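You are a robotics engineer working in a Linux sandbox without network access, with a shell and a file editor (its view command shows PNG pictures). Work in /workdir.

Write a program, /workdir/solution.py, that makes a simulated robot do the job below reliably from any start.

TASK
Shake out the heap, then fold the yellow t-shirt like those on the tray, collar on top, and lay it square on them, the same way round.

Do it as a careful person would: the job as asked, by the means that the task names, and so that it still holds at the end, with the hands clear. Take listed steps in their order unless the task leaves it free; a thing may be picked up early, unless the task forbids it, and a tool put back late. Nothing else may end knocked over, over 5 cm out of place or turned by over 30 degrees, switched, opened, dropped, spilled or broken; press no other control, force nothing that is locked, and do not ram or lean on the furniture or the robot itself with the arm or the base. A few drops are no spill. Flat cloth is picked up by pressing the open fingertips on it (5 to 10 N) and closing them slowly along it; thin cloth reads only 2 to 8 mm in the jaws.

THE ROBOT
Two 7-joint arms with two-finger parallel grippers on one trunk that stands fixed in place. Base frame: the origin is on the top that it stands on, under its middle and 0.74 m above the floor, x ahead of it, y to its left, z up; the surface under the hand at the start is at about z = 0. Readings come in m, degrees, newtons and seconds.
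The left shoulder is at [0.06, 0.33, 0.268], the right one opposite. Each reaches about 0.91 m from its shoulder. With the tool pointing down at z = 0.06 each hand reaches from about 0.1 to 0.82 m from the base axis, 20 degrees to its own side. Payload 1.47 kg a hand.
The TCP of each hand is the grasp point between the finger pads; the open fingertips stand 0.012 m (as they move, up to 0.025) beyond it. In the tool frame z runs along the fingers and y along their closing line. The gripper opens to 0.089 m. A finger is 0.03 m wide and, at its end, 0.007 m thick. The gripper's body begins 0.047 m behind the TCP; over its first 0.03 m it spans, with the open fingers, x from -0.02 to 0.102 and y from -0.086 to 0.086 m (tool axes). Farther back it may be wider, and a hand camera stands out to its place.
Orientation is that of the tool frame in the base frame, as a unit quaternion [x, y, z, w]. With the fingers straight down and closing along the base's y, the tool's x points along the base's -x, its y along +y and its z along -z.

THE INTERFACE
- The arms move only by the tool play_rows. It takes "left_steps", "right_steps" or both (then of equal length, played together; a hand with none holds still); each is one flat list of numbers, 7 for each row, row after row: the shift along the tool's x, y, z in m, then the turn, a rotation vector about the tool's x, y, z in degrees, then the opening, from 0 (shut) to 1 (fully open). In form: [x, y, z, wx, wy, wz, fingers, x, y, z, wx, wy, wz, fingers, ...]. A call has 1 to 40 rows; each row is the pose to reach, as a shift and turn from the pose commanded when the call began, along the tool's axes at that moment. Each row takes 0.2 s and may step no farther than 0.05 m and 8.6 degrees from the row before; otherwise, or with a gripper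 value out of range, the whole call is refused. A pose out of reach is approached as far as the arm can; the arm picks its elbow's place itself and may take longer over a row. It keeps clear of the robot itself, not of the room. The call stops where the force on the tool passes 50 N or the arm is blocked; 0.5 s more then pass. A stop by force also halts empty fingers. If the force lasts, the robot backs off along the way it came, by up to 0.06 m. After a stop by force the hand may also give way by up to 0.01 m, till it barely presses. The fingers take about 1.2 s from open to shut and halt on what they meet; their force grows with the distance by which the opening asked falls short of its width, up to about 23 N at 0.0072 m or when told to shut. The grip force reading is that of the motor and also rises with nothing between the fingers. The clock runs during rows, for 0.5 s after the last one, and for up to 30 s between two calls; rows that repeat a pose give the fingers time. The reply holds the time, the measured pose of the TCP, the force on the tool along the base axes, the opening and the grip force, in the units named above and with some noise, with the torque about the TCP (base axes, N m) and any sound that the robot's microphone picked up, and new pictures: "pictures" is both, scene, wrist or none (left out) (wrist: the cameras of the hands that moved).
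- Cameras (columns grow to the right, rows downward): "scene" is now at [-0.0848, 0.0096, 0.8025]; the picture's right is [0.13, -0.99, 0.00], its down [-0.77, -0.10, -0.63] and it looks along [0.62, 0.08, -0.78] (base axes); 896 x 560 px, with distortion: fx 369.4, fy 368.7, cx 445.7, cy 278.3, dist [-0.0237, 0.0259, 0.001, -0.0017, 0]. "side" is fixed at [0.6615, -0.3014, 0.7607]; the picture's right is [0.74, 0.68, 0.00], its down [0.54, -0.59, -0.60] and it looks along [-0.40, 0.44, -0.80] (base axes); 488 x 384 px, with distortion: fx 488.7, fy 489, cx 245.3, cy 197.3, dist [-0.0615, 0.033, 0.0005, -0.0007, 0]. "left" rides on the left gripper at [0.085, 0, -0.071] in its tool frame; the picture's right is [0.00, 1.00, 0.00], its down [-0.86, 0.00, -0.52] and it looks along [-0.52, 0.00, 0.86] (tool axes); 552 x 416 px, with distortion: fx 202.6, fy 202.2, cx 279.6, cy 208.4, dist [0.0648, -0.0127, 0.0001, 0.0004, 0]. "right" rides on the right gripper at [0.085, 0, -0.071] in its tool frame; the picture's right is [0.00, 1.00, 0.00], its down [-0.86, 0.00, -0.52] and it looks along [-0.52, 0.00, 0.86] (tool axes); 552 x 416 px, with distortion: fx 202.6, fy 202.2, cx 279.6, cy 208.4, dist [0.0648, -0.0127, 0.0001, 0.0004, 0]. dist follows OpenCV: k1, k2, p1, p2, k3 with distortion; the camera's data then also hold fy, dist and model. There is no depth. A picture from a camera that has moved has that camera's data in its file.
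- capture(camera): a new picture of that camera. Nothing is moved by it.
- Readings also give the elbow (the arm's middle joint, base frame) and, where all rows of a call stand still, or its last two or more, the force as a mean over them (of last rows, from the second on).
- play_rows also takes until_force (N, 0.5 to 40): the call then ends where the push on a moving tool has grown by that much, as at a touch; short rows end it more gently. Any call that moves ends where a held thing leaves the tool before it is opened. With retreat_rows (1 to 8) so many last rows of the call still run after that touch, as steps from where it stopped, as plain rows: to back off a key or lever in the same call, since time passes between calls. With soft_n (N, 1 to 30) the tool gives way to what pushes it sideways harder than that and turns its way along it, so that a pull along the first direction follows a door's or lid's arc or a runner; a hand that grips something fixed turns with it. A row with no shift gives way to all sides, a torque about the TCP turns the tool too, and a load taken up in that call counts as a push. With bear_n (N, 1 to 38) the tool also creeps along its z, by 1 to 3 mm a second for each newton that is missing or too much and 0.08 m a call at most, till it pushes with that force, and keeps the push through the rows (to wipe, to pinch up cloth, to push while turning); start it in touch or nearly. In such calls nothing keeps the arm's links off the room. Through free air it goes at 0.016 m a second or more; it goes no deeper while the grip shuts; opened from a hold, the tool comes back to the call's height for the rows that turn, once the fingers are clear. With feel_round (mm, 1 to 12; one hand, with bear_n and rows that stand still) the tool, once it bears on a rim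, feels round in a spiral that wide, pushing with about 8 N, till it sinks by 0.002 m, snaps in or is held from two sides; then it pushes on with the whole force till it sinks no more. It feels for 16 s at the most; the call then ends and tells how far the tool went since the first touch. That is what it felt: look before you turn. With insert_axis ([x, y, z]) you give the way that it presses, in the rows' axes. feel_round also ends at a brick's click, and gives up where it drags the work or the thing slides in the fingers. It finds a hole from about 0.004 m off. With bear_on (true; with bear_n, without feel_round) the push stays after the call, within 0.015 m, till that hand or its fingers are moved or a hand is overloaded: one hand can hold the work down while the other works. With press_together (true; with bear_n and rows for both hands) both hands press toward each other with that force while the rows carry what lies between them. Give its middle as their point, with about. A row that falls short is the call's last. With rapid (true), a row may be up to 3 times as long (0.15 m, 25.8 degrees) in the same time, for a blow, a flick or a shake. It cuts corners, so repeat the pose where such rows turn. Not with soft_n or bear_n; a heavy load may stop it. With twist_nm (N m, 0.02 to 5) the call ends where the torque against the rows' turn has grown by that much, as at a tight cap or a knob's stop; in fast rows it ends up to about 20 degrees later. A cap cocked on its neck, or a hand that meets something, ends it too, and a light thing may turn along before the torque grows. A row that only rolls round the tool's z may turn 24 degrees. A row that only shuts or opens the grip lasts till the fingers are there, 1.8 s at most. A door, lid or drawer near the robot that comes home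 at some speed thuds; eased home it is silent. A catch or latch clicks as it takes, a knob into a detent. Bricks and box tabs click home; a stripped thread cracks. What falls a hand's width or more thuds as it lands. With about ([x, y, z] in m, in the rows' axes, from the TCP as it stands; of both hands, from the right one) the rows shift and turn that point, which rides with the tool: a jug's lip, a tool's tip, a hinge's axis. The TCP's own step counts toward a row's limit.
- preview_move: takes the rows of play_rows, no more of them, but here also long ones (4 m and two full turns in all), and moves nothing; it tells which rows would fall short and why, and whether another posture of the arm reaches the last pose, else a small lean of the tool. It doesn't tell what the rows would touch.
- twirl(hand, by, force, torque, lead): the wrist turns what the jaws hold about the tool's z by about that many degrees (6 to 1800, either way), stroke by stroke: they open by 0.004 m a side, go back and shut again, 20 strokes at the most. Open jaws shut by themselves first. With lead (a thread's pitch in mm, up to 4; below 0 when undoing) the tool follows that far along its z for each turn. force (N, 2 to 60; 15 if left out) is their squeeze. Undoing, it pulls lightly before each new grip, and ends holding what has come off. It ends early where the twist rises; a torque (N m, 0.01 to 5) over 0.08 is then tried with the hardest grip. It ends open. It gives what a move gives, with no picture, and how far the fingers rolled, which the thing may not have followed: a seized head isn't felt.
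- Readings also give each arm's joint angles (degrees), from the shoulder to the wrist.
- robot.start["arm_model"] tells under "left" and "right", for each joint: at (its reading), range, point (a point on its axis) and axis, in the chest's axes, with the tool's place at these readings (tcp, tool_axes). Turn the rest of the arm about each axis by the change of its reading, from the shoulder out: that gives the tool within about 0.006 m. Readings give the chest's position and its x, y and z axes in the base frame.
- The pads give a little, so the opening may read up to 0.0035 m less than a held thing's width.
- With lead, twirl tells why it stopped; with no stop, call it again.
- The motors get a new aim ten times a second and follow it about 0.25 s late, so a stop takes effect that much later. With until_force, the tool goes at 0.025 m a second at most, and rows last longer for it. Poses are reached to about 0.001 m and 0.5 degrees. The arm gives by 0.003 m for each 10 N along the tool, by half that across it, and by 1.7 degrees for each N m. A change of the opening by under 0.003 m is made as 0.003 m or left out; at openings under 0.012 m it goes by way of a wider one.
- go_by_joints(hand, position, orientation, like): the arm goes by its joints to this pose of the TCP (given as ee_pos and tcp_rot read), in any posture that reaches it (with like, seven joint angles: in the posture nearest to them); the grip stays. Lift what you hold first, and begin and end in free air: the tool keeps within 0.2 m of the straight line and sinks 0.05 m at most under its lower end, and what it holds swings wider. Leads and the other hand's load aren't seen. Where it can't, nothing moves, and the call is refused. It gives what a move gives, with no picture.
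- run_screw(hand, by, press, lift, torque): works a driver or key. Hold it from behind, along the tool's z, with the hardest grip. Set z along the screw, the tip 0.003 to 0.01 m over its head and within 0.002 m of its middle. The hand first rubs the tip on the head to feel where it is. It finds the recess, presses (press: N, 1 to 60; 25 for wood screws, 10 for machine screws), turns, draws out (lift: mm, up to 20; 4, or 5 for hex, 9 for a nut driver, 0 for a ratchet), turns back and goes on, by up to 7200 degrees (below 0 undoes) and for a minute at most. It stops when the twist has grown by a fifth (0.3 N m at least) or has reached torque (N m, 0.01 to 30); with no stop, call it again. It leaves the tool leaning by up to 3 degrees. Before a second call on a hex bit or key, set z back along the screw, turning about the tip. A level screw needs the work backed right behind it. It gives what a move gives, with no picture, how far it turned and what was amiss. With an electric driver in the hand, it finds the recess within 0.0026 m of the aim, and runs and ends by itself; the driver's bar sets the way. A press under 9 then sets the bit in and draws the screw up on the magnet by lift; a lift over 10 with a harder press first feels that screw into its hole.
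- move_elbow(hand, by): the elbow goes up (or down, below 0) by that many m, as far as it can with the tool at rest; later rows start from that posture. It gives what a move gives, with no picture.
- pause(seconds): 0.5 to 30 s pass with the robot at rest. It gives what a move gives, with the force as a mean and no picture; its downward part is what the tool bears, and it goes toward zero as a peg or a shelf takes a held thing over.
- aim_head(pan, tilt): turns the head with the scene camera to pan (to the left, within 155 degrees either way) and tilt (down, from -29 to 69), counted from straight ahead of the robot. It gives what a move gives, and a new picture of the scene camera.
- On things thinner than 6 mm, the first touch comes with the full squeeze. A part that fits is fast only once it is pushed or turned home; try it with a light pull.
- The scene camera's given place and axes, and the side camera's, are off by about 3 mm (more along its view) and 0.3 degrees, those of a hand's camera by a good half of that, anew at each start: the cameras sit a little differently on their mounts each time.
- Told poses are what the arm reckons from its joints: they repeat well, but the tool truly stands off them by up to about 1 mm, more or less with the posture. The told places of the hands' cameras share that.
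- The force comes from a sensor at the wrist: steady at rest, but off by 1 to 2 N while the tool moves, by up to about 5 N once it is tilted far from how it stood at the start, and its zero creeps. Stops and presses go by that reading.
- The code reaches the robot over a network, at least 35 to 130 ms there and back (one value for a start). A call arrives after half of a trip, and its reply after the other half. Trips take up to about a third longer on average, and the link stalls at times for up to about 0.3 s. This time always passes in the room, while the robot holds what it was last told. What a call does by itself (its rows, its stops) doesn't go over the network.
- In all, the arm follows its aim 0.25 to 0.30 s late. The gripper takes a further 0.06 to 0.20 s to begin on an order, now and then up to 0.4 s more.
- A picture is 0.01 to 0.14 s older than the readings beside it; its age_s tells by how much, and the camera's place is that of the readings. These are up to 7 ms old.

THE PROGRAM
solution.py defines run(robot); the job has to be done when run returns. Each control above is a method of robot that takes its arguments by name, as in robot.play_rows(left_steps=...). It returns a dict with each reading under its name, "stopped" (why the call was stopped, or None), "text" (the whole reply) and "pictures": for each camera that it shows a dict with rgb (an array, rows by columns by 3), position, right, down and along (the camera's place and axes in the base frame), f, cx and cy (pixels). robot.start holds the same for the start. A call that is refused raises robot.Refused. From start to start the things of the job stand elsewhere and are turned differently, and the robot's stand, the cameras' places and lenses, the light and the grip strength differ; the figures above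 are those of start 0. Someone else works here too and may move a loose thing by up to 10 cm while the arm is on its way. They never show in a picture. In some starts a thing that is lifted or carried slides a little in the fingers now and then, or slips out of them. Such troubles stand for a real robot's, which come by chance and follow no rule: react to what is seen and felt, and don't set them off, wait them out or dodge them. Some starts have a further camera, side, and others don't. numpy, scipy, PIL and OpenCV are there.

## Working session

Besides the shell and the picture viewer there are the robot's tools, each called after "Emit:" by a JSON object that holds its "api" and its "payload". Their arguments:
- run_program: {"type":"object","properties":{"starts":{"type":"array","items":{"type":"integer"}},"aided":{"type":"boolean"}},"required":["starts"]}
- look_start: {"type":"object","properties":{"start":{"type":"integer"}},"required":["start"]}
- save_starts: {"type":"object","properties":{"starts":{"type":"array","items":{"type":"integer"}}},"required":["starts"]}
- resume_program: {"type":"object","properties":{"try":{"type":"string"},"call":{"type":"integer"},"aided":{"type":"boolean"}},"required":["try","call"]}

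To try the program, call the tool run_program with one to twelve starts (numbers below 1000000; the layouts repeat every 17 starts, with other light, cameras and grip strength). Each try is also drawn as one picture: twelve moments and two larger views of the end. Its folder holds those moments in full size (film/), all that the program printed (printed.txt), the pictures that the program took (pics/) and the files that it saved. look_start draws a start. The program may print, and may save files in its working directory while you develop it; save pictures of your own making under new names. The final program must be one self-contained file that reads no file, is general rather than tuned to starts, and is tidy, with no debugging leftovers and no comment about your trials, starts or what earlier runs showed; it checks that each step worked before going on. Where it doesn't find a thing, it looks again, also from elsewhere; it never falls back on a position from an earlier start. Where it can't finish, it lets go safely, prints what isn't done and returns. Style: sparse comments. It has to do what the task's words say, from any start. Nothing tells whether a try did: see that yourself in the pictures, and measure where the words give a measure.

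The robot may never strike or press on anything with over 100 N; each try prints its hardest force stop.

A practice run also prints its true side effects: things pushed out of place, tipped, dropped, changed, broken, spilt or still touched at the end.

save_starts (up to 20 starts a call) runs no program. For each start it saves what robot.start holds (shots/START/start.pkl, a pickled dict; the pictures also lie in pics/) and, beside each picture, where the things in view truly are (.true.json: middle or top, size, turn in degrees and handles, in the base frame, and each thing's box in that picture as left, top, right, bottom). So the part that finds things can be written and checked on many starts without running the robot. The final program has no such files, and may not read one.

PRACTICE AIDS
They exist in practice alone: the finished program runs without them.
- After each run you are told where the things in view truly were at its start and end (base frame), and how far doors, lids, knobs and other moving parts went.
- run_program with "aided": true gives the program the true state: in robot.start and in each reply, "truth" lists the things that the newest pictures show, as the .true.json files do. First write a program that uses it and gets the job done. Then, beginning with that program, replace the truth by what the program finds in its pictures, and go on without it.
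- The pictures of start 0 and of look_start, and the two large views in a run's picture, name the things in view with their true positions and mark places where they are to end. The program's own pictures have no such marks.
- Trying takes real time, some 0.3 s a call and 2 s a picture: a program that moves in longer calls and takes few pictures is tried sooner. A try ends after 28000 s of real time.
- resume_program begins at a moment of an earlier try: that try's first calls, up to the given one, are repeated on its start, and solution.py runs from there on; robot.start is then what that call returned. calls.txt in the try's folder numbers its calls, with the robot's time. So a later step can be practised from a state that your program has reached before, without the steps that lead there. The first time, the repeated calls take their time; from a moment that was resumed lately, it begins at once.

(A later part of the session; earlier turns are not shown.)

```bash
cd /workdir && sed -n 960,1420p solution.py
```

```text
            if later < INFEASIBLE:
                found.append(Choice((plan.cost + later) / len(plan.poses["left"]) + costs[which, k], self, hands, place, plan))
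            likeness = np.exp(-(norm(places[:, :2] - place[:2]) / 0.06) ** 2 - (wrap(places[:, 2] - place[2]) / 20) ** 2)
            costs[which] += 0.8 * likeness + 0.05 * (later >= INFEASIBLE)
            costs[which, k] = INFEASIBLE
        return cheapest(found)


Choice = collections.namedtuple("Choice", "cost carry hands place plan")


def cheapest(choices):
    return min(filter(None, choices), key=lambda choice: choice.cost, default=None)


# ---------------------------------------------------------------- the tray by its rim

RIM, RIM_LEAN, RIM_HEIGHT, RIM_OPENING = 0.1468, 18, 0.0065, 0.165
RIM_APPROACH = np.array([(0.04, 0.105), (0.001, 0.016)])  # outward and up, so that the inner finger passes the pile
FRICTION_RADIUS = 0.105


def rim_way(trays, end):
    """A hand on the rim at one end of the tray, leaning away from the pile."""
    tips = at(placed([[end * RIM, 0]], trays)[:, 0], RIM_HEIGHT)
    return waypoints(tips, trays[:, 2] + 90, FIXED, -end * RIM_LEAN * heading(trays[:, 2]))


def rim_approach(grip, slant=1):
    way = np.tile(grip, (len(RIM_APPROACH), 1))
    way[:, :3] += at(-slant * RIM_APPROACH[:, :1] * unit(grip[4:6]), RIM_APPROACH[:, 1])
    return way


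def tray_paths(start, goal):
    """Straight and bowed ways from one place to another, and their prices."""
    share = np.linspace(0, 1, 9)[:, None]
    shift = np.r_[goal[:2] - start[:2], wrap(goal[2] - start[2])]
    bow, skew, twist = np.array(list(itertools.product(np.linspace(-0.45, 0.45, 13), (0, -0.6, 0.6), range(-45, 46, 15)))).T
    aside = bow[:, None, None] * (1 + skew[:, None, None] * (2 * share - 1)) * turned(shift[:2], 90)
    return (start + share * shift + 4 * share * (1 - share) * at(aside, twist[:, None]),
            0.6 * np.abs(bow) + 0.05 * np.abs(skew) + np.abs(twist) / 300)


def prying(paths, end):
    """Price of the torque with which the tray's friction pries the jaws apart."""
    shifts, spins = np.diff(paths[..., :2], axis=-2), FRICTION_RADIUS * np.radians(np.diff(paths[..., 2]))
    torques = FRICTION_RADIUS * spins - end * RIM * dot(shifts, heading(paths[..., 1:, 2] + 90))
    return 4 * ((torques / np.hypot(FRICTION_RADIUS, RIM) / (np.hypot(norm(shifts), spins) + 1e-6)) ** 4).mean(-1)


Haul = collections.namedtuple("Haul", "cost hand end path plan")


def haul_along(room, rest, path):
    hauls = []
    for hand, end in itertools.product(HANDS, (1, -1)):
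        way = rim_way(path, end)
        way = np.vstack([rim_approach(way[0]), way, rim_approach(way[-1])[::-1]])
        way[[0, -1], 6:] = MODEST
        if room.effort(hand, way[:, :3]).max() < 3.9:
            plan = Plan(room, {hand: way, OTHER[hand]: staying(rest[OTHER[hand]], len(way))}, {hand: [0, 180]})
            if plan.feasible:
                hauls.append(Haul(plan.cost / len(way) + prying(path, end), hand, end, path, plan))
    return cheapest(hauls)


def plan_haul(room, rest, start, goal, keep_clear=None, tightest=0.8):
    """How to slide the tray past everything else to a goal, or to where the grip is changed; else None."""
    paths, costs = tray_paths(start, goal)
    tight = room.crowding(placed(TRAY_EDGE, paths), tray=False).max(-1)
    if keep_clear is not None:
        tight = np.maximum(tight, strain(box_distance(keep_clear, paths, TRAY_HALF).min(-1), 0.04, 0.012))
    costs += (tight ** 2).mean(-1)
    guess = costs + np.min([room.effort(hand, at(placed([[end * RIM, 0]], paths)[..., 0, :], 0)).mean(-1) + prying(paths, end)
                            for hand, end in itertools.product(HANDS, (1, -1))], axis=0)
    passable = np.flatnonzero(tight.max(-1) <= max(tightest, tight[0, 0] + 0.2, tight[0, -1] + 0.2))
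    tried = {*passable[np.argsort(guess[passable])[:9:3]], *passable[np.argsort(costs[passable])[:9:4]]}
    for split in (None, 4, 2, 6):
        hauls = []
        for k in tried:
            legs = [haul_along(room, rest, leg) for leg in ([paths[k, :split + 1], paths[k, split:]] if split else [paths[k]])]
            if all(legs):
                hauls.append(legs[0]._replace(cost=costs[k] + sum(leg.cost for leg in legs) + 0.5 * bool(split)))
        if hauls:
            return cheapest(hauls)
    return None


# ---------------------------------------------------------------- the shirt's shape

# The flat shirt, seen from its row of flags: x runs to the collar, y to the side.
HALF_SHIRT = np.array([[0.089, 0.025], [0.106, 0.053], [0.083, 0.105], [0.051, 0.142], [-0.042, 0.241],
                       [-0.107, 0.19], [-0.084, 0.168], [-0.379, 0.172]])
SHIRT = np.vstack([HALF_SHIRT, HALF_SHIRT[::-1] * [1, -1]])
SHIRT_AREA = cv2.contourArea(SHIRT.astype(np.float32))
EDGE_GRIPS = np.array([[0.04, 0.135], [-0.362, 0.157]])
WAIST, SIDE_FOLD, HEM_REACH = -0.134, 0.105, 0.338


def along_outline(corners, count):
    loop = np.vstack([corners, corners[:1]])
    run = np.r_[0, np.cumsum(norm(np.diff(loop, axis=0)))]
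    return np.stack([np.interp(np.linspace(0, run[-1], count, endpoint=False), run, column) for column in loop.T], -1)


class Region:
    """A flat area that tells how far outside it points are."""

    def __init__(self, mask, origin, cell):
        self.origin, self.cell = origin, cell
        self.field = (cell * (ndimage.distance_transform_edt(~mask) - ndimage.distance_transform_edt(mask)
                              + mask - 0.5)).astype(np.float32)
        self.points = origin + cell * np.argwhere(mask)[:, ::-1]
        self.area, self.centre = len(self.points) * cell ** 2, self.points.mean(0)
        contours, _ = cv2.findContours(mask.astype(np.uint8), cv2.RETR_EXTERNAL, cv2.CHAIN_APPROX_NONE)
        self.outline = origin + cell * max(contours, key=len)[:, 0]

    def distance(self, points):
        pixels = ((points - self.origin) / self.cell).astype(np.float32).reshape(-1, *points.shape[-2:])
        return cv2.remap(self.field, pixels, None, cv2.INTER_LINEAR, borderMode=cv2.BORDER_REPLICATE).reshape(
            points.shape[:-1])

    def ends(self):
        """The two points that lie farthest apart."""
        hull = cv2.convexHull(self.outline.astype(np.float32))[:, 0]
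        spans = norm(hull[:, None] - hull)
        return hull[list(np.unravel_index(spans.argmax(), spans.shape))]

    def extent(self, place, axis, offset):
        """From where to where the region reaches along one axis of a place, at an offset along the other."""
        points = local(self.points, place)
        line = points[np.abs(points[:, 1 - axis] - offset) < 0.004, axis]
        return np.array([line.min(), line.max()]) if len(line) else np.zeros(2)

    def tip_bearing(self, tip):
        return bearing(tip - self.points[norm(self.points - tip) < 0.04].mean(0))


FLAT = Region(cv2.fillPoly(np.zeros((500, 500), np.uint8), [((SHIRT + 0.5) / 0.002).round().astype(np.int32)], 1) > 0,
              np.array([-0.5, -0.5]), 0.002)


def firmness(points):
    """Sleeves flop about, so they count for less than the body."""
    return np.where(np.abs(points[:, 1]) > 0.176, 0.35, 1)


def beyond_fold(points, shapes):
    """A shape is a place of the flat shirt, then the bearing and offset of a line beyond which it is folded over."""
    return dot(points - FLAT.centre, heading(shapes[..., None, 3])) - shapes[..., None, 4]


def mirrored(points, shapes, over):
    return points - 2 * over[..., None] * heading(shapes[..., None, 3])


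def folded(points, shapes):
    """Where points of the flat shirt lie on the table."""
    return placed(mirrored(points, shapes, np.maximum(beyond_fold(points, shapes), 0)), shapes)


def shape_distance(points, shapes):
    points = local(points, shapes)
    over = beyond_fold(points, shapes)
    return np.maximum(np.minimum(FLAT.distance(points), FLAT.distance(mirrored(points, shapes, over))), over)


class ShirtFit:
    """The flat or once folded shirt that explains a silhouette best.

    After the shirt was laid by one side, the bearings of its collar and of that side are known.
    """

    def __init__(self, region, bunting=None, bearings=None):
        self.region, self.bunting, self.bearings = region, bunting, bearings
        self.seen, self.rim = along_outline(region.outline, 70), along_outline(SHIRT, 60)
        shapes = self.first_guesses()
        random = np.random.default_rng(0)
        for keep, scale in zip((60, 60, 40, 30, 20, 12, 8, 5, 3, 3), 0.75 ** np.arange(10)):
            shapes = shapes[np.argsort(self.misfit(shapes))[:keep]]
            tried = shapes[:, None] + scale * random.normal(size=(keep, 90, 5)) * [0.012, 0.012, 4, 8, 0.015]
            tried[:, 0] = shapes
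            shapes = tried[np.arange(keep), self.misfit(tried.reshape(-1, 5)).reshape(keep, -1).argmin(1)]
        self.shape, self.error = shapes[self.misfit(shapes).argmin()], self.misfit(shapes).min()

    def first_guesses(self):
        folds = np.array([[0, 0, 0, angle, offset] for angle in range(0, 360, 15) for offset in np.arange(0, 0.28, 0.03)])
        cloth = FLAT.points[::97]
        over = beyond_fold(cloth, folds)
        weights = np.where(FLAT.distance(mirrored(cloth, folds, over)) < 0, 0.5, 1)
        centres = (folded(cloth, folds) * weights[..., None]).sum(1) / weights.sum(1)[:, None]
        shapes = [np.c_[self.region.centre - turned(centres, angle), np.full(len(folds), angle), folds[:, 3:]]
                  for angle in range(0, 360, 10)]
        return np.vstack(shapes + ([folds + np.r_[self.bunting, 0, 0]] if self.bunting is not None else []))

    def misfit(self, shapes):
        misses = np.c_[shape_distance(self.seen, shapes), np.maximum(self.region.distance(folded(self.rim, shapes)), 0)]
        cost = (np.log1p((misses / 0.008) ** 2) * np.r_[np.ones(len(self.seen)), firmness(self.rim)]).mean(1)
        if self.bunting is not None:
            flags = placed(FLAGS, self.bunting)
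            found = folded(FLAGS, shapes)
            cost += 0.1 * np.log1p((np.minimum(norm(found - flags).mean(1), norm(found - flags[::-1]).mean(1)) / 0.012) ** 2)
        if self.bearings is not None:
            turns = np.abs(wrap(np.c_[shapes[:, 2], shapes[:, 2] + shapes[:, 3]] - self.bearings))
            cost += (strain(turns, 15, 35) ** 2).sum(1)
        return cost

    def last_held(self, choice):
        """The side by which the shirt was laid, and the same again if its sleeve was left on top."""
        side = choice and np.sign(local(choice.place, self.shape)[1])
        return side, side if choice and choice.carry.leaves_flap else None

    def side_grips(self, side):
        """Where to take a shoulder and the hem corner below it, and how doubtful that is; None where they lie double."""
        points = EDGE_GRIPS * [1, side]
        over = beyond_fold(points, self.shape)
        doubled = (FLAT.distance(mirrored(points, self.shape, over)) < 0.018) & (np.abs(over) > 0.03)
        if doubled.any() or over.max() > 0.03:
            return None
        grips, errors = map(np.array, zip(*map(self.match, points)))
        if self.bearings is not None and over[1] < -0.1:
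            outward = heading(self.shape[2] + 135 * side)
            corner = self.region.outline[(self.region.outline @ outward).argmax()]
            errors[1] = (norm(corner - 0.022 * outward - grips[1]) / 0.07) ** 2
            grips[1] = corner - 0.022 * outward
        return (grips, errors.max()) if errors.max() < 2.5 else None

    def match(self, point):
        """Where a point of the shirt lies, going by the outline around it, and how badly that fits."""
        rim = along_outline(SHIRT, 200)
        shifts = np.array(list(itertools.product(np.arange(-0.03, 0.031, 0.002), repeat=2)))
        near = rim[(norm(rim - point) < 0.09) & (shape_distance(folded(rim, self.shape), self.shape) > -0.004)]
        if not len(near):
            return point, np.inf
        misses = self.region.distance(folded(near, self.shape) + shifts[:, None])
        cost = (np.log1p((misses / 0.005) ** 2) * firmness(near)).mean(1) + (norm(shifts) / 0.035) ** 2
        matched = folded(point[None], self.shape)[0] + shifts[cost.argmin()]
        nudge = norm(shifts) + (self.region.distance(matched + shifts) > -0.013)
        return matched + shifts[nudge.argmin()], cost.min() + 20 * nudge.min()

    def waist_grips(self, narrowest):
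        """Points inside both side edges, on the line where the shirt is folded in half; None unless it lies open there."""
        axis = np.r_[(self.shape[:2] + self.bunting[:2]) / 2, self.shape[2]]
        edges = np.array([self.region.extent(axis, 1, x) * [-1, 1] for x in (WAIST, WAIST - 0.035, WAIST - 0.07)])
        body = edges[:2].min(0)
        if not is_near(self.shape, self.bunting, 0.03, 16):
            return None
        if not narrowest < body.sum() < 0.365 or edges.min() < 0.115:
            return None
        return placed([[WAIST, 0.02 - body[0]], [WAIST, body[1] - 0.02]], axis)

    def diagonal(self):
        """The outline's points at a sleeve and at the opposite hem corner."""
        pairs = folded(np.array([SHIRT[4], SHIRT[8], SHIRT[11], SHIRT[7]]), self.shape).reshape(2, 2, 2)
        pair = pairs[norm(pairs[:, 0] - pairs[:, 1]).argmax()]
        tips = []
        for point, other in (pair, pair[::-1]):
            outline = self.region.outline
            tips.append(outline[(norm(outline - other) - 3 * np.maximum(norm(outline - point), 0.07)).argmax()])
        return np.array(tips)


def sticking_out(region, axis):
    """How far anything stands out from the sides or the bottom of a folded shirt."""
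    sides = np.array([region.extent(axis, 1, x) for x in np.linspace(-0.105, 0.085, 30)]) * [-1, 1]
    edges = np.c_[sides, [-region.extent(axis, 0, y)[0] for y in np.linspace(-0.09, 0.09, 30)]]
    return (edges.max(0) - np.median(edges, axis=0)).max()


class Folded:
    """A folded shirt with its print on top: its place, pointing to the collar, and its measures."""

    def __init__(self, region, bunting):
        self.region, self.bunting = region, bunting
        offsets = np.linspace(-0.075, 0.075, 11)
        bottom = np.array([region.extent(bunting, 0, y)[0] for y in offsets])
        self.skew = -np.degrees(np.arctan(np.polyfit(offsets, bottom, 1)[0]))
        self.axis = bunting + [0, 0, np.clip(self.skew / 2, -4, 4)]
        back, front = np.percentile(local(region.points, self.axis)[:, 0], [0.3, 99.7])
        self.sides = np.array([region.extent(self.axis, 1, x) for x in np.linspace(back + 0.025, front - 0.05, 16)])
        middle = np.median(self.sides, axis=0)
        self.length, self.width = front - back, middle[1] - middle[0]
        self.bulge, self.off_centre = np.abs(self.sides - middle).max(), middle.mean()
        self.middle, self.place = at(placed([[(back + front) / 2, y] for y in (0, self.off_centre)], self.axis), self.axis[2])

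    def edge(self, side):
        """How far one side edge is from the print's middle, at the shoulder and at the bottom."""
        edge = (side * self.sides).max(1)
        return np.array([np.median(edge[-5:]), np.median(edge[:5])])

    def grips(self, side):
        """Points on the line along which one side is folded under: over the hem near the shoulder, and at the bottom."""
        offsets = side * np.minimum(self.edge(side) - 0.011, SIDE_FOLD)
        bottom, top = (self.region.extent(self.axis, 0, y - side * 0.008)[end] for end, y in enumerate(offsets[::-1]))
        hem = HEM_REACH + 2 * bottom
        shoulder = np.clip(min(top - 0.02, hem - 0.028), 0.035, 0.055)
        return placed(np.c_[[shoulder, bottom + 0.02], offsets], self.axis)


# ---------------------------------------------------------------- the job

ATTEMPTS, ROUNDS, PATIENCE = 5, 14, 2400
PILE_TOP = 0.049
WORK_SPOT = np.array([0.35, 0.0])
HALVING = [(-0.144, 0.28), (-0.144, 0.237), (-0.084, 0.208), (0.006, 0.13), (0.076, 0.052), (0.105, 0.016)]
TUCKING = np.array([(-0.055, 0.39), (-0.06, 0.33), (-0.135, 0.262), (-0.215, 0.197), (-0.15, 0.165), (-0.08, 0.075),
                    (-0.03, 0.032), (0, 0.015)])
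HALVED_HALF, PACKET_HALF = np.array([0.125, 0.2]), np.array([0.122, 0.108])


def trailing(length, top):
    return [(-length, top), (-0.7 * length, 0.72 * min(top, 1.05 * length)), (0, 0.014)]


def outline(half, place):
    return placed(patch(-half[0], *half), place)


def table_view(picture):
    return View(picture, (0.35, -0.15), 0.65, 0.004, 0.0025)


class Tuck(Carry):
    """Lifts the halved shirt along one side fold and lays it down there and back, so that both sides end underneath."""

    def __init__(self, points, centre, wide=False, start=0.0, onto=0.0):
        side = np.sign(local(points[0], centre)[1])
        outward = bearing(points[0] - points[1]) + 90 * side
        super().__init__(points, [outward + np.array([0, 25, -25])] * 2, outward, TUCKING + [0, onto],
                         patch(-0.215, 0.02, 0.13), height=start + 0.01, gap=norm(points[0] - points[1]) + 0.005,
                         rise=0.3, leeway=MODEST, on_tray=onto > 0, opening=0.65 if wide else PINCH_OPENING, reluctance=60,
                         thinnest=0.0038)
        self.centre, self.side = local(centre, self.start) + [0.01, 0], side

    def landing(self, places):
        """Where the shirt comes to lie if the hands let go at these places."""
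        return at(placed([self.centre], places)[..., 0, :], places[..., 2] - 90 * self.side)

    def release(self, landing):
        ahead = landing[2] + 90 * self.side
        return np.r_[landing[:2] - turned(self.centre, ahead), ahead]


class Job:
    def __init__(self, robot):
        self.robot = robot
        chest = np.array(robot.start["chest position"], float)
        shoulders = {hand: chest + [0.06, SIDE[hand] * 0.33, 0] for hand in HANDS}
        self.room = Room(shoulders, *self.find_back_wall())
        self.arms = Arms(robot, self.room)
        self.places = self.expected = self.watched = self.top = self.overlaid = None
        self.misses = 0
        self.stands, self.rim_offsets = [], collections.deque([0, 0.0035, -0.0035])

    def recover(self, trouble):
        print("Trying again:", trouble)
        self.arms.withdraw()

    # Looking

    def find_back_wall(self):
        for pan in (None, 0, 35, -35):
            reply = self.robot.start if pan is None else self.robot.aim_head(pan=pan, tilt=55)
            clarity, facing, depth = find_table_edge(reply["pictures"]["scene"], np.arange(-21, 68, 1.5), (0.25, 1.1))
            if clarity > 0.1:
                return facing, depth
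        raise Hopeless("the table's back edge was not found")

    def picture(self, camera):
        reply = self.robot.capture(camera=camera)
        return reply["pictures"][camera]

    def close_look(self, points):
        hand, pose = viewing_pose(self.room, self.arms.rest, points)
        self.arms.make_way([hand])
        self.arms.travel({hand: pose}, opening=1.0)
        return self.picture(hand)

    def look_at_tray(self, guess, height=PILE_TOP - 0.004):
        """Finds the tray and the pile on it; tells whether they are there."""
        for attempt in range(3):
            corners = placed(TRAY_CORNERS * (1 + 0.2 * attempt), np.r_[guess, self.room.facing][:3])
            picture = self.close_look(at(corners, 0.02))
            view = View(picture, guess, 0.3, height)
            for mask in view.blobs(least=0.015):
                bunting, flags = find_bunting(view, mask)
                if flags.mean() < 0.8 or norm(bunting[:2] - guess[:2]) > 0.1:
                    continue
                tray, sides = find_tray(picture, bunting)
                if well_seen(sides):
                    top = Folded(Region(mask, view.origin, view.cell), bunting).place
                    self.room.tray, self.top = tray, 0.6 * wrap(carried(top, tray, np.zeros(3)))
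                    return True
            if not view.blobs():
                return False
            guess = min((view.points[mask].mean(0) for mask in view.blobs()), key=lambda p: norm(p - guess[:2]))
        return False

    def pile(self):
        return carried(self.top, np.zeros(3), self.room.tray)

    def find_tray_again(self):
        if not self.look_at_tray(self.room.tray):
            raise Hopeless("the tray is no longer seen")

    def survey(self):
        room = self.room
        self.arms.draw_in()
        pictures = [self.robot.aim_head(pan=pan, tilt=60)["pictures"]["scene"] for pan in (-100, -55, 0)]
        right, front = (max(find_table_edge(picture, [room.facing - turn], depths) for picture in pictures)
                        for turn, depths in ((90, (0.6, 1.3)), (180, (0.55 - room.depth, 1.0 - room.depth))))
        room.right_end = right[2] if right[0] > 0.05 else room.right_end
        room.front = -front[2] if front[0] > 0.05 else room.front
        room.note_blind_spots(np.array(pictures[-1]["position"]), self.arms.rest)
        self.places = places_on_table(room)
        views = [View(picture, (0.3, -0.25), 0.7, 0.04, 0.004) for picture in pictures]
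        spots = [view.points[mask].mean(0) for view in views for mask in view.blobs(self.off_table(view), 0.002)]
        around = [room.shoulders["right"][:2] + 0.28 * heading(azimuth) for azimuth in (-70, -120, -20)]
        rightmost = sorted(spots, key=lambda spot: spot[1])
        if not any(self.look_at_tray(spot) for spot in rightmost[:1] + around + rightmost[1:]):
            raise Hopeless("the tray with the folded shirts was not found")

    def off_table(self, view):
        return view.points @ self.room.normal > self.room.depth + 0.1

    def tray_cover(self, view):
        return view.covered(np.vstack([at(placed(TRAY_CORNERS, self.room.tray), 0),
                                       at(placed(TRAY_CORNERS * [0.9, 1], self.room.tray), PILE_TOP + 0.004)]))

    def cloth_in(self, view):
        """The shirt's silhouette, the place of its print and how well each flag of that is seen."""
        masks = view.blobs(self.off_table(view) | self.tray_cover(view))
        if self.expected is None:
            masks = sorted(masks, key=lambda mask: norm(view.points[mask].mean(0) - self.room.tray[:2]) < 0.2)
        else:
            masks = sorted(masks, key=lambda mask: norm(view.points[mask] - self.expected).min() > 0.1)
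        if not masks:
            return None
        region = Region(masks[0], view.origin, view.cell)
        bunting, flags = find_bunting(view, masks[0])
        self.expected, self.watched = region.centre, view
        return region, bunting, flags

    def look(self):
        """The shirt's silhouette from the head and its print, as far as they show."""
        self.arms.park()
        if self.arms.reading["t"] > PATIENCE:
            raise Hopeless("the shirt is still not folded after a long time")
        for pan in (None, -40, 35, 0):
            picture = self.picture("scene") if pan is None else self.robot.aim_head(pan=pan, tilt=60)["pictures"]["scene"]
            view = table_view(picture)
            found = self.cloth_in(view)
            if found:
                region, bunting, flags = self.look_behind_arms(view, found[0]) or found
                return region, bunting if flags.mean() > 0.55 else None
        return None, None

    def look_behind_arms(self, view, region):
        """Completes the head's view by a hand's where the shirt runs into a blind spot."""
        cut_off = region.outline[self.room.hidden(region.outline) > 0.5]
```

```bash
cd /workdir && sed -n 1420,1870p solution.py
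```

```text
        cut_off = region.outline[self.room.hidden(region.outline) > 0.5]
        if len(cut_off) * view.cell < 0.08:
            return None
        spot = cut_off.mean(0) + 0.07 * unit(cut_off.mean(0) - region.centre)
        try:
            close = table_view(self.close_look(at(outline(np.array([0.14, 0.14]), np.r_[spot, 0]), 0)))
        except Setback as trouble:
            self.recover(trouble)
            return None
        view.yellow |= close.yellow & ~self.tray_cover(close) & (self.room.hidden(view.points) > 0) & (norm(view.points - spot) < 0.25)
        return self.cloth_in(view)

    def look_at_folded(self, place, half, height):
        for margin in (0.02, 0.08):
            view = View(self.close_look(at(outline(half + margin, place), height)), place, 0.4, height)
            found = self.cloth_in(view)
            if found is None:
                break
            region, bunting, flags = found
            if norm(region.centre - place[:2]) < 0.04 or margin > 0.02:
                if np.sort(flags)[1] < 0.6:
                    break
                shirt = Folded(region, bunting)
                return shirt
            place = np.r_[region.centre, place[2]]
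        raise Setback("the folded shirt does not show its print")

    def has_moved(self, region):
        """Whether cloth now shows where there was bare wood beside the shirt."""
        view = View(self.picture("scene"), region.centre, 0.42, 0.012, 0.004)
        was_bare = self.watched.values(ndimage.binary_erosion(self.watched.wood, iterations=3), view.points) > 0.5
        beside = np.abs(region.distance(view.points) - 0.08) < 0.055
        new = view.yellow & was_bare & beside & ~self.tray_cover(view) & ~self.off_table(view)
        return new.sum() * view.cell ** 2 > 0.0012

    # Choosing a hold

    def choose(self, options, tries=24):
        """The best of these carries, each given with a penalty, extra costs of places and a follow-up cost."""
        best = None
        for penalty, carry, extra, follow_up in sorted(options, key=lambda option: option[0]):
            if best is None or penalty + 1 < best.cost:
                choice = carry.choose(self.room, self.arms.rest, self.places, extra, follow_up, tries)
                best = cheapest([best, choice and choice._replace(cost=choice.cost + penalty)])
        return best

    def pair_effort(self, points):
        return pair_effort(self.room, placed(points, self.places))

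    def pinch_cost(self, points, closing):
        """The cost of pinching these two points of what is laid down, as a function of its place."""
        def cost(place):
            return min(Plan(self.room, {hand: pinching_way(point, 0.008, place[2] + closing + 90)
                                        for hand, point in zip(hands, placed(points, place))},
                            {hand: [0, 180] for hand in HANDS}).cost for hands in (HANDS, HANDS[::-1]))
        return cost

    def hang_by_middle(self, region, height):
        point = region.points[region.distance(region.points[::20]).argmin() * 20]
        point = point - 0.4 * height * unit(point - HEAD_POST[1, :2])
        return self.choose([(0, Carry(point, [[0, 45, 90, 135]], 0, trailing(0.5, 0.5), patch(-0.5, 0, 0.09), height=height,
                                      opening=1.0 if height > 0.05 else WIDE_PINCH),
                             self.pair_effort([[-0.46, 0], [-0.02, 0]]), None)])

    def tip_grip(self, region, tip):
        """Where and along which lines to pinch a tip; deeper after a miss, and where its height makes it seem longer."""
        outward = region.tip_bearing(tip)
        depth = 0.016 + 0.01 * (self.misses > 0) + 0.0175 * max((tip - HEAD_POST[1, :2]) @ heading(outward), 0)
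        return tip - depth * heading(outward), [outward, outward + 90, self.room.facing + 90]

    def hang_by_tip(self, region, tip):
        """One hand lets the shirt hang and lays it out long, its lowest tip trailing."""
        point, closings = self.tip_grip(region, tip)
        return self.choose((8 * (0.6 - length), Carry(point, [closings], 0, trailing(length, 0.56), patch(-length, 0, 0.09),
                                                      opening=WIDE_PINCH if self.misses else PINCH_OPENING),
                            self.pair_effort([[0.04 - length, 0], [-0.02, 0]]), None) for length in (0.6, 0.54))

    def hang_by_ends(self, region, ends, bearings_tried):
        """Both hands take two far tips; the shirt falls open along the line between them."""
        points, closings = zip(*(self.tip_grip(region, end) for end in ends))
        footprint = patch(-0.33, 0.01, 0.27)
        footprint[:, 1] *= 1 + 1.1 * footprint[:, 0]
        next_hold = sum(self.pair_effort([[-0.29, 0], [-0.02, end]]) for end in (0.25, -0.25)) / 2
        next_hold += sum(0.7 * (np.abs(wrap(self.places[:, 2] - tried)) < 40) for tried in bearings_tried)
        return self.choose(
            (15 * (0.36 - length), Carry(points, closings, bearing(points[0] - points[1]) + side, [(-length, 0.4)] + trailing(length, 0.31),
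                                         footprint, gap=0.54, opening=WIDE_PINCH if self.misses else PINCH_OPENING),
             next_hold, self.pinch_cost([[0.025, 0.26], [0.025, -0.26]], 90))
            for side, length in itertools.product((90, -90), (0.36, 0.3, 0.24)))

    def hang_by_side(self, fit, previous, sure_of_face):
        """Both hands take a shoulder and the hem corner below it, to lay the shirt flat, turned over or not."""
        options = []
        held, overlaid = fit.last_held(previous)
        for side, over in itertools.product((1, -1), (False, True)):
            found = fit.side_grips(side)
            if found is None or (side == overlaid and not over):
                continue
            points, error = found
            outward = bearing(points[0] - points[1]) + 90 * side
            wrong_face = (over == (fit.bunting is not None)) * (6 if sure_of_face else 1.5)
            flap = over and side != overlaid
            next_hold, closing = ([[-0.01, 0], [-0.29, 0]], 90) if not wrong_face else ([[-0.045, 0.205], [-0.045, -0.205]], 0)
            options += [(error + wrong_face + 2 * (side == held) + (450 if flap else 350) * (0.39 - length) ** 2,
                         Carry(points, [outward + np.array([0, 35, -35, 70, -70])] * 2, outward + 180 * over,
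                               [(-length, 0.43)] + trailing(length, 0.37), patch(-length, 0.02, 0.24), gap=0.425,
                               leaves_flap=flap),
                         self.pair_effort(next_hold), self.pinch_cost(next_hold, closing)) for length in (0.39, 0.35, 0.31, 0.27, 0.23)]
        return self.choose(options)

    def hang_by_waist(self, fit, narrowest):
        """Both hands take the side edges half way down, to lay the shirt down folded in half, chest up."""
        points = fit.waist_grips(narrowest)
        if points is None:
            return None
        collar = bearing(points[1] - points[0]) - 90
        carry = Carry(points, [[collar]] * 2, collar + 180, HALVING, patch(-0.125, 0.125, 0.18),
                      gap=norm(points[0] - points[1]) + 0.005, rise=0.15, leeway=MODEST, pace=0.035)
        holds = [[[-0.08, y], [0.1, y]] for y in (SIDE_FOLD, -SIDE_FOLD)]
        return self.choose([(0, carry, sum(map(self.pair_effort, holds)) / 2,
                             lambda place: min(self.pinch_cost(hold, 90)(place) for hold in holds))])

    def next_hold(self, region, bunting, history):
        """What to do next with a shirt that looks like this, and how."""
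        last, previous = history[-1] if history else (None, None)
        spreads = sum(1 for _ in itertools.takewhile(lambda step: step[0] == "side", reversed(history)))
        bearings = previous.place[2] + np.array([90 * previous.carry.sides[0], 0]) if spreads else None
        fit = ShirtFit(region, bunting, bearings) if region.area > 0.42 * SHIRT_AREA else None
        ends = region.ends()
        known = fit and fit.error < (1.25 if spreads else 0.85) and last != "tip"
        if known and spreads and bunting is not None and region.area > 0.8 * SHIRT_AREA and fit.error < 0.8:
            self.overlaid = fit.last_held(previous)[1]
            yield "waist", self.hang_by_waist(fit, 0.304 if spreads == 1 else 0.285)
        if known and spreads < 5:
            yield "side", self.hang_by_side(fit, previous if spreads else None, spreads and region.area > 0.75 * SHIRT_AREA)
        repeated = [step[0] for step in history[-2:]] == ["ends"] * 2
        if norm(ends[0] - ends[1]) > 0.47 and (last == "tip" or known) and not repeated:
            yield "ends", self.hang_by_ends(region, fit.diagonal() if known else ends,
                                            [choice.place[2] for kind, choice in history if kind == "ends"])
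        if last is None and region.area < 0.25 * SHIRT_AREA:
            yield "heap", self.hang_by_middle(region, 0.055)
        trail = placed([previous.carry.profile[0] * [1, 0]], previous.place)[0] if last in ("heap", "tip") else WORK_SPOT
        tips = sorted(ends, key=lambda end: norm(end - trail))
        apart = segment_distance(region.outline, *ends)
        if last == "ends" and apart.max() > 0.1:
            tips.insert(0, region.outline[apart.argmax()])
        for tip in tips:
            yield "tip", self.hang_by_tip(region, tip)
        yield "middle", self.hang_by_middle(region, 0.02)

    # Handling

    def perform(self, choice, region, widest=None, shake=False):
        if choice is None:
            raise Setback("the hands cannot reach the shirt as it lies")
        arms, carry, hands, plan = self.arms, choice.carry, choice.hands, choice.plan
        arms.approach({hand: plan.pose(hand, HOVER) for hand in hands}, carry.opening)
        if region and self.has_moved(region):
            raise Missed("the shirt was moved")
        arms.play(plan.leg(HOVER, PINCH, hands))
        if carry.opening == 1:
            arms.set_opening(hands, 0.0)
        else:
            arms.pinch(hands)
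            for hand in hands:
                if not arms.holds(hand, carry.thinnest):
                    arms.pinch_again(hand, plan.pose(hand, PINCH), max(carry.opening, WIDE_PINCH))
        if not all(map(arms.holds, hands)):
            arms.set_opening(hands, carry.opening)
            arms.play({hand: plan.pose(hand, HOVER) for hand in hands})
            raise Missed("the fingers caught no cloth")
        arms.play(plan.leg(PINCH, HANG, hands), step=carry.pace)
        arms.check_hold(hands)
        if widest:
            arms.stretch(widest)
        if shake:
            arms.shake(hands)
        arms.check_hold(hands)
        laying, down = carry.plan_laying(self.room, arms.poses(), hands, choice.place), len(carry.profile)
        arms.play(laying.leg(0, down, hands), step=0.03)
        arms.check_hold(hands)
        arms.set_opening(hands, 0.35)
        arms.play(laying.leg(down, down + 1, hands))
        self.expected = placed(carry.footprint, choice.place).mean(0)

    def find_haul(self, goal, keep_clear):
        """Straight to the goal, else by way of a place where the tray has stood or of one nearby."""
        room, rest = self.room, self.arms.rest
        nearby = [carried(np.array([shift, 0, turn]), np.zeros(3), room.tray) for shift in (-0.1, 0.1) for turn in (0, 30, -30)]
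        for tightest, stop in itertools.product((0.8, 1.1, 1.4), [goal] + self.stands + nearby):
            if stop is goal or not is_near(stop, room.tray, 0.03, 10) and plan_haul(room, rest, stop, goal, keep_clear, tightest):
                haul = plan_haul(room, rest, room.tray, stop, keep_clear, tightest)
                if haul:
                    return haul
        return None

    def slide_tray(self, goal, keep_clear=None, tolerance=0.015):
        """Slides the tray by its rim till it stands at the goal."""
        self.stands.append(self.room.tray)
        for _ in range(12):
            haul = None if is_near(self.room.tray, goal, tolerance, 330 * tolerance) else self.find_haul(goal, keep_clear)
            if haul is None:
                break
            try:
                self.arms.approach({haul.hand: haul.plan.pose(haul.hand, 0)}, RIM_OPENING)
                self.check_rim(haul.hand, haul.end)
                if is_near(self.room.tray, haul.path[0], 0.02, 6):
                    self.drag(haul)
                    self.check_rim(haul.hand, haul.end)
            except Setback as trouble:
                self.recover(trouble)
        if not is_near(self.room.tray, goal, 0.04, 20):
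            raise Setback("the tray could not be slid to its place")

    def drag(self, haul):
        arms, room, hand, plan = self.arms, self.room, haul.hand, haul.plan
        seen, planned = rim_way(np.array([room.tray, haul.path[0]]), haul.end)
        shift = np.r_[(seen - planned)[:3] + at(self.rim_offsets[0] * unit(seen[4:6]), 0), 0, 0, 0]
        arms.play({hand: plan.leg(0, 1, [hand])[hand] + shift}, step=0.03)
        arms.play({hand: plan.pose(hand, 2) + shift}, until_force=6)
        if arms.pose(hand)[2] < RIM_HEIGHT + 0.003:
            arms.set_opening([hand], 0.0)
        if 0.002 < arms.reading[hand + "_gripper_width"] < 0.012:
            with contextlib.suppress(Setback):
                arms.play(plan.leg(2, len(haul.path) + 1, [hand]), step=0.025)
            room.tray = haul.path[norm(rim_way(haul.path, haul.end)[:, :3] - arms.pose(hand)[:3]).argmin()]
        else:
            self.rim_offsets.rotate(-1)
        arms.set_opening([hand], RIM_OPENING)
        ways = [rim_approach(arms.pose(hand), slant)[::-1] for slant in (1, 0.5, 0)]
        arms.play({hand: min(ways, key=lambda way: max(room.arm_strain(hand, room.posture(hand, way)).max(), 1))}, step=0.03)

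    def check_rim(self, hand, end):
        """Corrects the tray's place by the camera of the hand that hovers over one of its ends."""
        seen, sides = find_tray(self.picture(hand), self.room.tray)
        if sides[int(end < 0)] > 0.35:
            self.room.tray = seen
        else:
            self.find_tray_again()

    # The steps

    def slide_tray_aside(self, region):
        """Slides the tray away if it stands where the shirt is to be spread; tells whether that place is free."""
        room = self.room
        if box_distance(WORK_SPOT, room.tray, TRAY_HALF) > 0.33:
            return True
        turns = np.abs(wrap(self.places[:, 2] - (self.stands + [room.tray])[0][2]))
        places = self.places[(turns < 70) & (norm(self.places[:, :2] - WORK_SPOT) > 0.5) & (self.places[:, 1] < 0)]
        costs = (price(room.crowding(placed(TRAY_EDGE, places), tray=False).max(-1)) + (wrap(places[:, 2] - room.tray[2]) / 60) ** 2
                 + 12 * short_of(norm(placed(TRAY_EDGE, places) - WORK_SPOT).min(-1), 0.48)
                 + norm(places[:, :2] - room.tray[:2]))
        known = [stand for stand in self.stands if box_distance(WORK_SPOT, stand, TRAY_HALF) > 0.33]
        for place in known + list(places[np.argsort(costs)[:30:2]]):
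            if plan_haul(room, self.arms.rest, room.tray, place, region.outline[::8]):
                self.slide_tray(place, region.outline[::8], 0.035)
                return True
        return False

    def put_shirt_aside(self, region):
        """Lifts the shirt from wherever it is, even from the pile, and sets it down away from the tray."""
        tray = self.room.tray
        gaps = box_distance(region.outline, tray, TRAY_HALF) if region else np.zeros(1)
        if gaps.max() > 0.1:
            tip = region.outline[gaps.argmax()]
            point, height = tip - 0.025 * heading(region.tip_bearing(tip)), 0.008
        else:
            point, height = tray[:2] + (0.05 * unit(region.centre - tray[:2]) if region else 0), PILE_TOP + 0.01
        carry = Carry(point, [[0, 45, 90, 135]], 0, [(0, 0.52), (0, 0.08)], patch(-0.12, 0.12, 0.12), height=height, rise=0.3,
                      opening=WIDE_PINCH)
        nearness = 10 * short_of(box_distance(self.places, tray, TRAY_HALF), 0.25) + 5 * short_of(self.places[:, 1], 0.1)
        self.perform(self.choose([(0, carry, nearness, None)]), None)

    def make_room(self, handled):
        """Sees to it that the shirt lies on the table, with room around it to be spread."""
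        for _ in range(3):
            region = self.look()[0]
            if region is None and not handled:
                raise Hopeless("the shirt is nowhere to be seen")
            on_tray = region is None or region.distance(self.watched.points[self.tray_cover(self.watched)]).min() < 0.008
            if not (on_tray and handled) and self.slide_tray_aside(region):
                return
            try:
                self.put_shirt_aside(region)
            except Setback as trouble:
                self.recover(trouble)

    def shake_out_and_halve(self):
        """Works on the shirt till it lies flat and face up, then folds it in half."""
        history, self.misses = [], 0
        for _ in range(ROUNDS):
            region, bunting = self.look()
            if region is None:
                break
            steps = (step for step in self.next_hold(region, bunting, history) if step[1])
            kind, choice = [(None, None), *itertools.islice(steps, self.misses // 2 + 1)][-1]
            try:
                if kind == "waist":
                    self.perform(choice, region, choice.carry.span + 0.03)
                    return choice.place + [0, 0, 180]
                self.perform(choice, region, {"ends": 0.59, "side": 0.48}.get(kind), shake=True)
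                history, self.misses = history + [(kind, choice)], 0
            except Setback as trouble:
                self.recover(trouble)
                self.misses += 1
                if not isinstance(trouble, Missed):
                    history, self.misses, self.expected = history + [("middle", choice)], 0, None
        raise Setback("the shirt could not be shaken out flat")

    def plan_stacking(self, tuck, shirt, tries=24):
        """Where the tray has to stand for this carry to lay the shirt from its place on the pile."""
        room, trays = self.room, tuck.landing(self.places)
        turns = np.abs(wrap(trays[:, 2] - room.tray[2]))
        kept = (turns < 150) & (np.abs(wrap(trays[:, 2] - shirt[2])) < 110) & (box_distance(trays, shirt, PACKET_HALF) > 0.13)
        edges = placed(TRAY_EDGE, trays[kept])
        extra = (price(strain(box_distance(edges, shirt, PACKET_HALF).min(-1), 0.05, 0.02)) + (turns[kept] / 120) ** 2
                 + price(room.crowding(edges, tray=False).max(-1)) + norm(trays[kept, :2] - room.tray[:2]))

        def hauling(place):
            haul = plan_haul(room, self.arms.rest, room.tray, tuck.landing(place), outline(PACKET_HALF, shirt))
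            return 20 * haul.cost if haul else INFEASIBLE

        return tuck.choose(room, self.arms.rest, self.places[kept], extra, hauling, tries)

    def fold_sides(self, place):
        """Folds both sides of the halved shirt under; tells where it then lies, and by which side it was held."""
        shirt = self.look_at_folded(place, HALVED_HALF, 0.01)
        if not (0.222 < shirt.length < 0.262 and abs(shirt.skew) < 8 and np.abs(shirt.sides[1:4]).min() > 0.13):
            raise Setback("the shirt is not folded in half neatly")
        options = []
        for side in (1, -1):
            tuck = Tuck(shirt.grips(side), shirt.middle, wide=True)
            sleeve_hidden = (side * shirt.sides).max() < 0.18
            hold = np.array([[0.005, -0.088 * side], [0.005, 0.088 * side]])

            def stacking(place, tuck=tuck, hold=hold):
                packet = tuck.landing(place)
                choice = self.plan_stacking(Tuck(placed(hold, place), packet, onto=PILE_TOP), packet, 12)
                return min(20 * choice.cost, INFEASIBLE - 1) if choice else INFEASIBLE

            leaves_room = -2 * np.clip(norm(tuck.landing(self.places)[:, :2] - self.room.tray[:2]), 0, 0.75)
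            options.append((1.5 * sleeve_hidden + 4 * (side == self.overlaid) - 2, tuck, self.pair_effort(hold) + leaves_room, stacking))
        choice = self.choose(options) or self.choose(options, tries=80)
        self.perform(choice, shirt.region)
        return choice.carry.landing(choice.place), choice.carry.side

    def onto_pile(self, tuck, aim):
        return tuck.choose(self.room, self.arms.rest, tuck.release(aim)[None])

    def stack(self, place, side):
        """Slides the tray to where both hands reach it and lays the folded shirt on the pile, held by the same side."""
        for _ in range(3):
            packet = self.look_at_folded(place, PACKET_HALF, 0.018)
            edge, place = packet.edge(side), packet.place
            if not (0.222 < packet.length < 0.264 and 0.16 < packet.width < 0.28 and 0.091 < edge.mean() < 0.16 and np.ptp(edge) < 0.03):
                raise Setback("the shirt is not folded to the size of the others")
            tuck = Tuck(packet.grips(side), packet.middle, wide=edge.max() > 0.13, onto=PILE_TOP)
            if self.onto_pile(tuck, self.room.tray):
                self.find_tray_again()
                choice = self.onto_pile(tuck, self.pile())
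                if choice:
                    self.perform(choice, packet.region)
                    return packet, tuck
            choice = self.plan_stacking(tuck, place) or self.plan_stacking(tuck, place, tries=80)
            if choice is None:
                break
            self.slide_tray(tuck.landing(choice.place), outline(PACKET_HALF, place))
        raise Setback("there is no room for the tray beside the folded shirt")

    def inspect(self, packet, slack=0.0):
        """Where the print of the shirt on the pile is, and whether the shirt lies smooth and square there."""
        picture = self.close_look(at(outline(PACKET_HALF + 0.025, self.pile()), 0.06))
        tray, sides = find_tray(picture, self.room.tray, 0.015)
        self.room.tray = tray if well_seen(sides) else self.room.tray
        pile = self.pile()
        view, above = (View(picture, pile, 0.3, PILE_TOP + height) for height in (0.015, 0.03))
        if not (view.blobs() and above.blobs()):
            raise Setback("the shirt is not seen on the pile")
        bunting, flags = find_bunting(above, above.blobs()[0])
        if flags.min() < 0.6:
            raise Setback("the shirt on the pile does not show its print")
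        region = Region(view.blobs()[0], view.origin, view.cell)
        overhang = (np.abs(np.percentile(local(region.points, pile), [0.3, 99.7], axis=0)) - PACKET_HALF).max()
        along, across = local(carried(packet.place, packet.bunting, bunting), pile)[0], local(bunting, pile)[1]
        turn = wrap(bunting[2] - pile[2])
        flaws = [overhang / 0.016, (abs(along) + abs(packet.length / 2 - PACKET_HALF[0])) / 0.02, abs(across) / 0.018,
                 abs(turn) / 7, sticking_out(region, pile + [0, 0, turn / 2]) / 0.015, creasing(above, bunting)]
        # Late in the job, folding it anew would risk more than it could gain.
        return bunting, max(flaws) < 1 + slack + 0.5 * (self.arms.reading["t"] / PATIENCE) ** 2

    def square_up(self, packet, tuck):
        """Lays the shirt on the pile anew till it is square on it."""
        for retries in (2, 1, 0):
            bunting, square = self.inspect(packet)
            if square:
                return
            if retries:
                grips = placed(local(tuck.points, packet.bunting), bunting)
                again = Tuck(grips, carried(packet.middle, packet.bunting, bunting), start=PILE_TOP, onto=PILE_TOP)
                with contextlib.suppress(Missed):
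                    self.perform(self.onto_pile(again, self.pile()), None)
        raise Setback("the shirt does not lie square on the pile")

    def patiently(self, step, *arguments):
        """Repeats a step in which the shirt was not taken up."""
        for _ in range(3):
            try:
                return step(*arguments)
            except Missed as trouble:
                self.recover(trouble)
        raise Setback("the folded shirt could not be taken up")

    def work(self):
        self.survey()
        for attempt in range(ATTEMPTS):
            try:
                self.make_room(handled=attempt > 0)
                place, side = self.patiently(self.fold_sides, self.shake_out_and_halve())
                packet, tuck = self.patiently(self.stack, place, side)
                self.square_up(packet, tuck)
                self.put_tray_back()
                if self.inspect(packet, slack=0.3)[1]:
                    return
            except Setback as trouble:
                self.recover(trouble)
            self.expected = None
        raise Hopeless("the shirt is not folded neatly on the pile")

    def put_tray_back(self):
        try:
            if self.stands and not is_near(self.room.tray, self.stands[0], 0.025, 12):
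                self.slide_tray(self.stands[0])
        except Setback:
            raise Hopeless("the tray is not back in its place")


def run(robot):
    try:
        job = Job(robot)
    except Hopeless as reason:
        print("Not done:", reason)
        return
    for step in (job.work, job.put_tray_back, job.arms.park):
        try:
            step()
        except (Hopeless, Setback) as reason:
            print("Not done:", reason)
            job.arms.withdraw()
```

```bash
cd /workdir && cat ed.py | head -30; cat build.py; sed -n 186,200p src/i_job.py; grep -n "oblong" *.py | grep -v "prog.py\|solution.py" | head
```

```text
def sub(f,a,b,cnt=1):
    s=open(f).read(); assert a in s,(f,a); open(f,'w').write(s.replace(a,b,cnt))
def cut(f,a,b,new):
    s=open(f).read(); i=s.index(a); j=s.index(b,i) if b else len(s); open(f,'w').write(s[:i]+new+s[j:])
A,B,C,D,E,F,G,H,J=['src/'+n+'.py' for n in 'a_base b_see c_arm d_room e_plan f_arms g_carry h_shirt i_job'.split()]
import glob,sys,re
def build(final=False,tail=None,skip=()):
    s=''.join(open(f).read() for f in sorted(glob.glob('/workdir/src/*.py')) if not any(k in f for k in skip))
    if final:
        s=''.join(l for l in s.splitlines(True) if '# DEV' not in l); s=re.sub(r'\n{4,}','\n\n\n',s)
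    if tail: s+='\n\n'+open(tail).read()
    return s
if __name__=='__main__':
    a=sys.argv[1:]
    open('/workdir/prog.py','w').write(build())
    if a: open('/workdir/solution.py','w').write(build(a[0]=='final',a[1] if len(a)>1 else None))
        for margin in (0.02, 0.08):
            view = View(self.close_look(at(outline(half + margin, place), height)), place, 0.4, height)
            found = self.cloth_in(view)
            if found is None:
                break
            region, bunting, flags = found
            if norm(region.centre - place[:2]) < 0.04 or margin > 0.02:
                if np.sort(flags)[1] < 0.6:
                    break
                shirt = Folded(region, bunting)
                log("oblong", shirt.place, "size", shirt.length, shirt.width, "bulge", shirt.bulge, "off", shirt.off_centre, "skew", shirt.skew)  # DEV
                return shirt
            place = np.r_[region.centre, place[2]]
        raise Setback("the folded shirt does not show its print")

all.py:13:        if l.startswith(('oblong','pile')): print(os.path.basename(f)[:3],l,'top',m and m.group(2))
arch.py:11:        m=re.search(r'^(oblong|stacked|EXP)',txt,re.M)
land.py:11:            if l.startswith(('oblong','stacked')) and last is not None:
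summ.py:10:        elif l.startswith('oblong'): m=re.match(r'oblong .* size (\S+) (\S+) bulge (\S+) off (\S+) skew (\S+)',l); out.append('[%s x %s b%s o%s s%.0f]'%(*m.groups()[:4],float(m.group(5))))
t_waist.py:17:        ob=[l for x in ev[i:] for l in x['l'] if l.startswith('oblong')]
t_waist.py:18:        m=ob and re.match(r'oblong .* size (\S+) (\S+) bulge (\S+) off (\S+) skew (\S+)',ob[0])
tw.py:8:                if k.startswith(('carry','setback','oblong','stacked')): break
tw.py:13:        elif l.startswith('oblong'): m=re.match(r'oblong .* size (\S+) (\S+) bulge (\S+) off (\S+) skew (\S+)',l); out.append('<%sx%s o%s>'%(m[1],m[2],m[4]))
widths.py:11:        if l.startswith('oblong'): kind='tuck' if float(l.split('size')[1].split()[1])>0.28 else 'pile'
```

```bash
cd /workdir && awk 'length>125{print FILENAME": "FNR": "length}' solution.py | wc -l;  awk 'length>120{print FILENAME": "FNR": "length}' solution.py | wc -l; cat t_neat2.py; cat top.py; cat summ.py; ls runs | tail -5; ls runs/036_start340 | head
```

```text
23
51
import pickle,cv2,numpy as np,sys,prog
from prog import *
D=pickle.load(open('/tmp/stacked.pkl','rb'))
L=[]
prog.log=lambda *a:L.append(a[1])
for n,p,pl,y in D:
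    class F(Job):
        def __init__(s):
            s.room=type('R',(),{'tray':pl})(); s.arms=type('A',(),{'reading':{'t':450}})()
        def pile(s): return pl
        def close_look(s,_): return p
    pk=type('P',(),{'place':np.array([-0.018,0,0]),'bunting':np.zeros(3),'length':0.244})()
    L.clear()
    try: ok=F().inspect(pk)[1]
    except Setback as e: ok=str(e)
    if ok is not True and ok is not np.True_: print(n,ok,np.round(L,2))
print(len(D))
"""top.py RUN starts: last close looks at the pile, redrawn in the true frame of its top shirt"""
import sys,re,glob,os,cv2,numpy as np
from geo import loadpic
from prog import *
from view import events
def pile_tile(e,h,S=440,cell=0.0008,label=''):
    tr=eval(e['l'][0].split(' ',4)[4]); P=[t for t in tr if t[0]=='folded']
    if not P: return None
    t=max(P,key=lambda t:t[5][2]); pl=np.r_[t[5][:2],t[6]+90]
    p=loadpic(e['f']); p={x:np.array(v) if isinstance(v,list) else v for x,v in p.items()}
    g=(S/2-np.moveaxis(np.indices((S,S)),0,-1))*cell
    o=cv2.remap(p['rgb'],project(p,at(placed(g.reshape(-1,2),pl).reshape(S,S,2),h)),None,cv2.INTER_CUBIC)[...,::-1].copy()
    for m,c in ((0,(255,0,0)),(0.025,(0,0,255)),(-0.025,(0,0,255))):
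        a=np.array([0.1075+m,0.122+m])/cell; cv2.rectangle(o,(S/2-a).round().astype(int),(S/2+a).round().astype(int),c,1)
    y=[t for t in tr if t[0]=='yellow']
    if y: cv2.circle(o,(S/2-local(np.array(y[0][2]),pl)[::-1]/cell).round().astype(int),4,(0,160,0),-1); cv2.circle(o,(S/2-local(np.array(y[0][5]),pl)[::-1]/cell).round().astype(int),4,(160,0,160),-1); label+=' z%.3f'%y[0][4]
    cv2.circle(o,(S/2-local(p['position'],pl)[::-1]/cell).round().astype(int),6,(0,0,0),1)
    cv2.putText(o,label,(4,16),0,0.55,(0,0,0),3,cv2.LINE_AA); cv2.putText(o,label,(4,16),0,0.55,(255,255,255),1,cv2.LINE_AA)
    return o
if __name__=='__main__':
    T=[]; K=int(os.environ.get('K',1))
    for n in sys.argv[2:]:
        ev=[e for e in events(f'runs/{sys.argv[1]}_start{n}') if len(e['l'])>1 and e['l'][1].startswith(('tray','stacked')) and 'scene' not in e['f']]
        for e in ev[-K:]:
            o=pile_tile(e,float(os.environ.get('H',0.062)),label=n+':'+e['n'])
            if o is not None: T.append(o)
    C=min(4,len(T)); T+=[T[0]*0]*(-len(T)%C); cv2.imwrite('pics/t.png',np.vstack([np.hstack(T[i:i+C]) for i in range(0,len(T),C)]))
import sys,re,glob
for d in sorted(glob.glob(f'runs/{sys.argv[1]}_start*'),key=lambda d:int(d.split('start')[1])):
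    n=int(d.split('start')[1])
    if sys.argv[2:] and str(n) not in sys.argv[2:]: continue
    out=[]
    for l in open(d+'/log.txt'):
        l=l.strip()
        if l.startswith('step'): out.append(l[5:])
        elif l.startswith(('setback','NOT')): out.append('<'+l[8:60]+'>')
        elif l.startswith('oblong'): m=re.match(r'oblong .* size (\S+) (\S+) bulge (\S+) off (\S+) skew (\S+)',l); out.append('[%s x %s b%s o%s s%.0f]'%(*m.groups()[:4],float(m.group(5))))
        elif l.startswith('haul'): out.append('haul')
        elif l.startswith('stacked'): out.append('\n      '+l+'\n     ')
        elif l.startswith('carry') and l.split('travel ')[1].startswith('0.0'): out.append('ASIDE')
        elif l.startswith('short'): out.append('SHORT')
        elif l.startswith('travel') and float(l.split()[1])>=200: out.append('BADTRAVEL')
        elif 'stopped' in l and 'as much as' not in l: out.append('STOP:'+l.split('stopped')[1][:45])
    print(n,f'({n%17})',' '.join(out))
036_start347
036_start348
036_start350
036_start353
036_start356
calls.txt
film
film.png
log.txt
pics
printed.txt
solution.py
```

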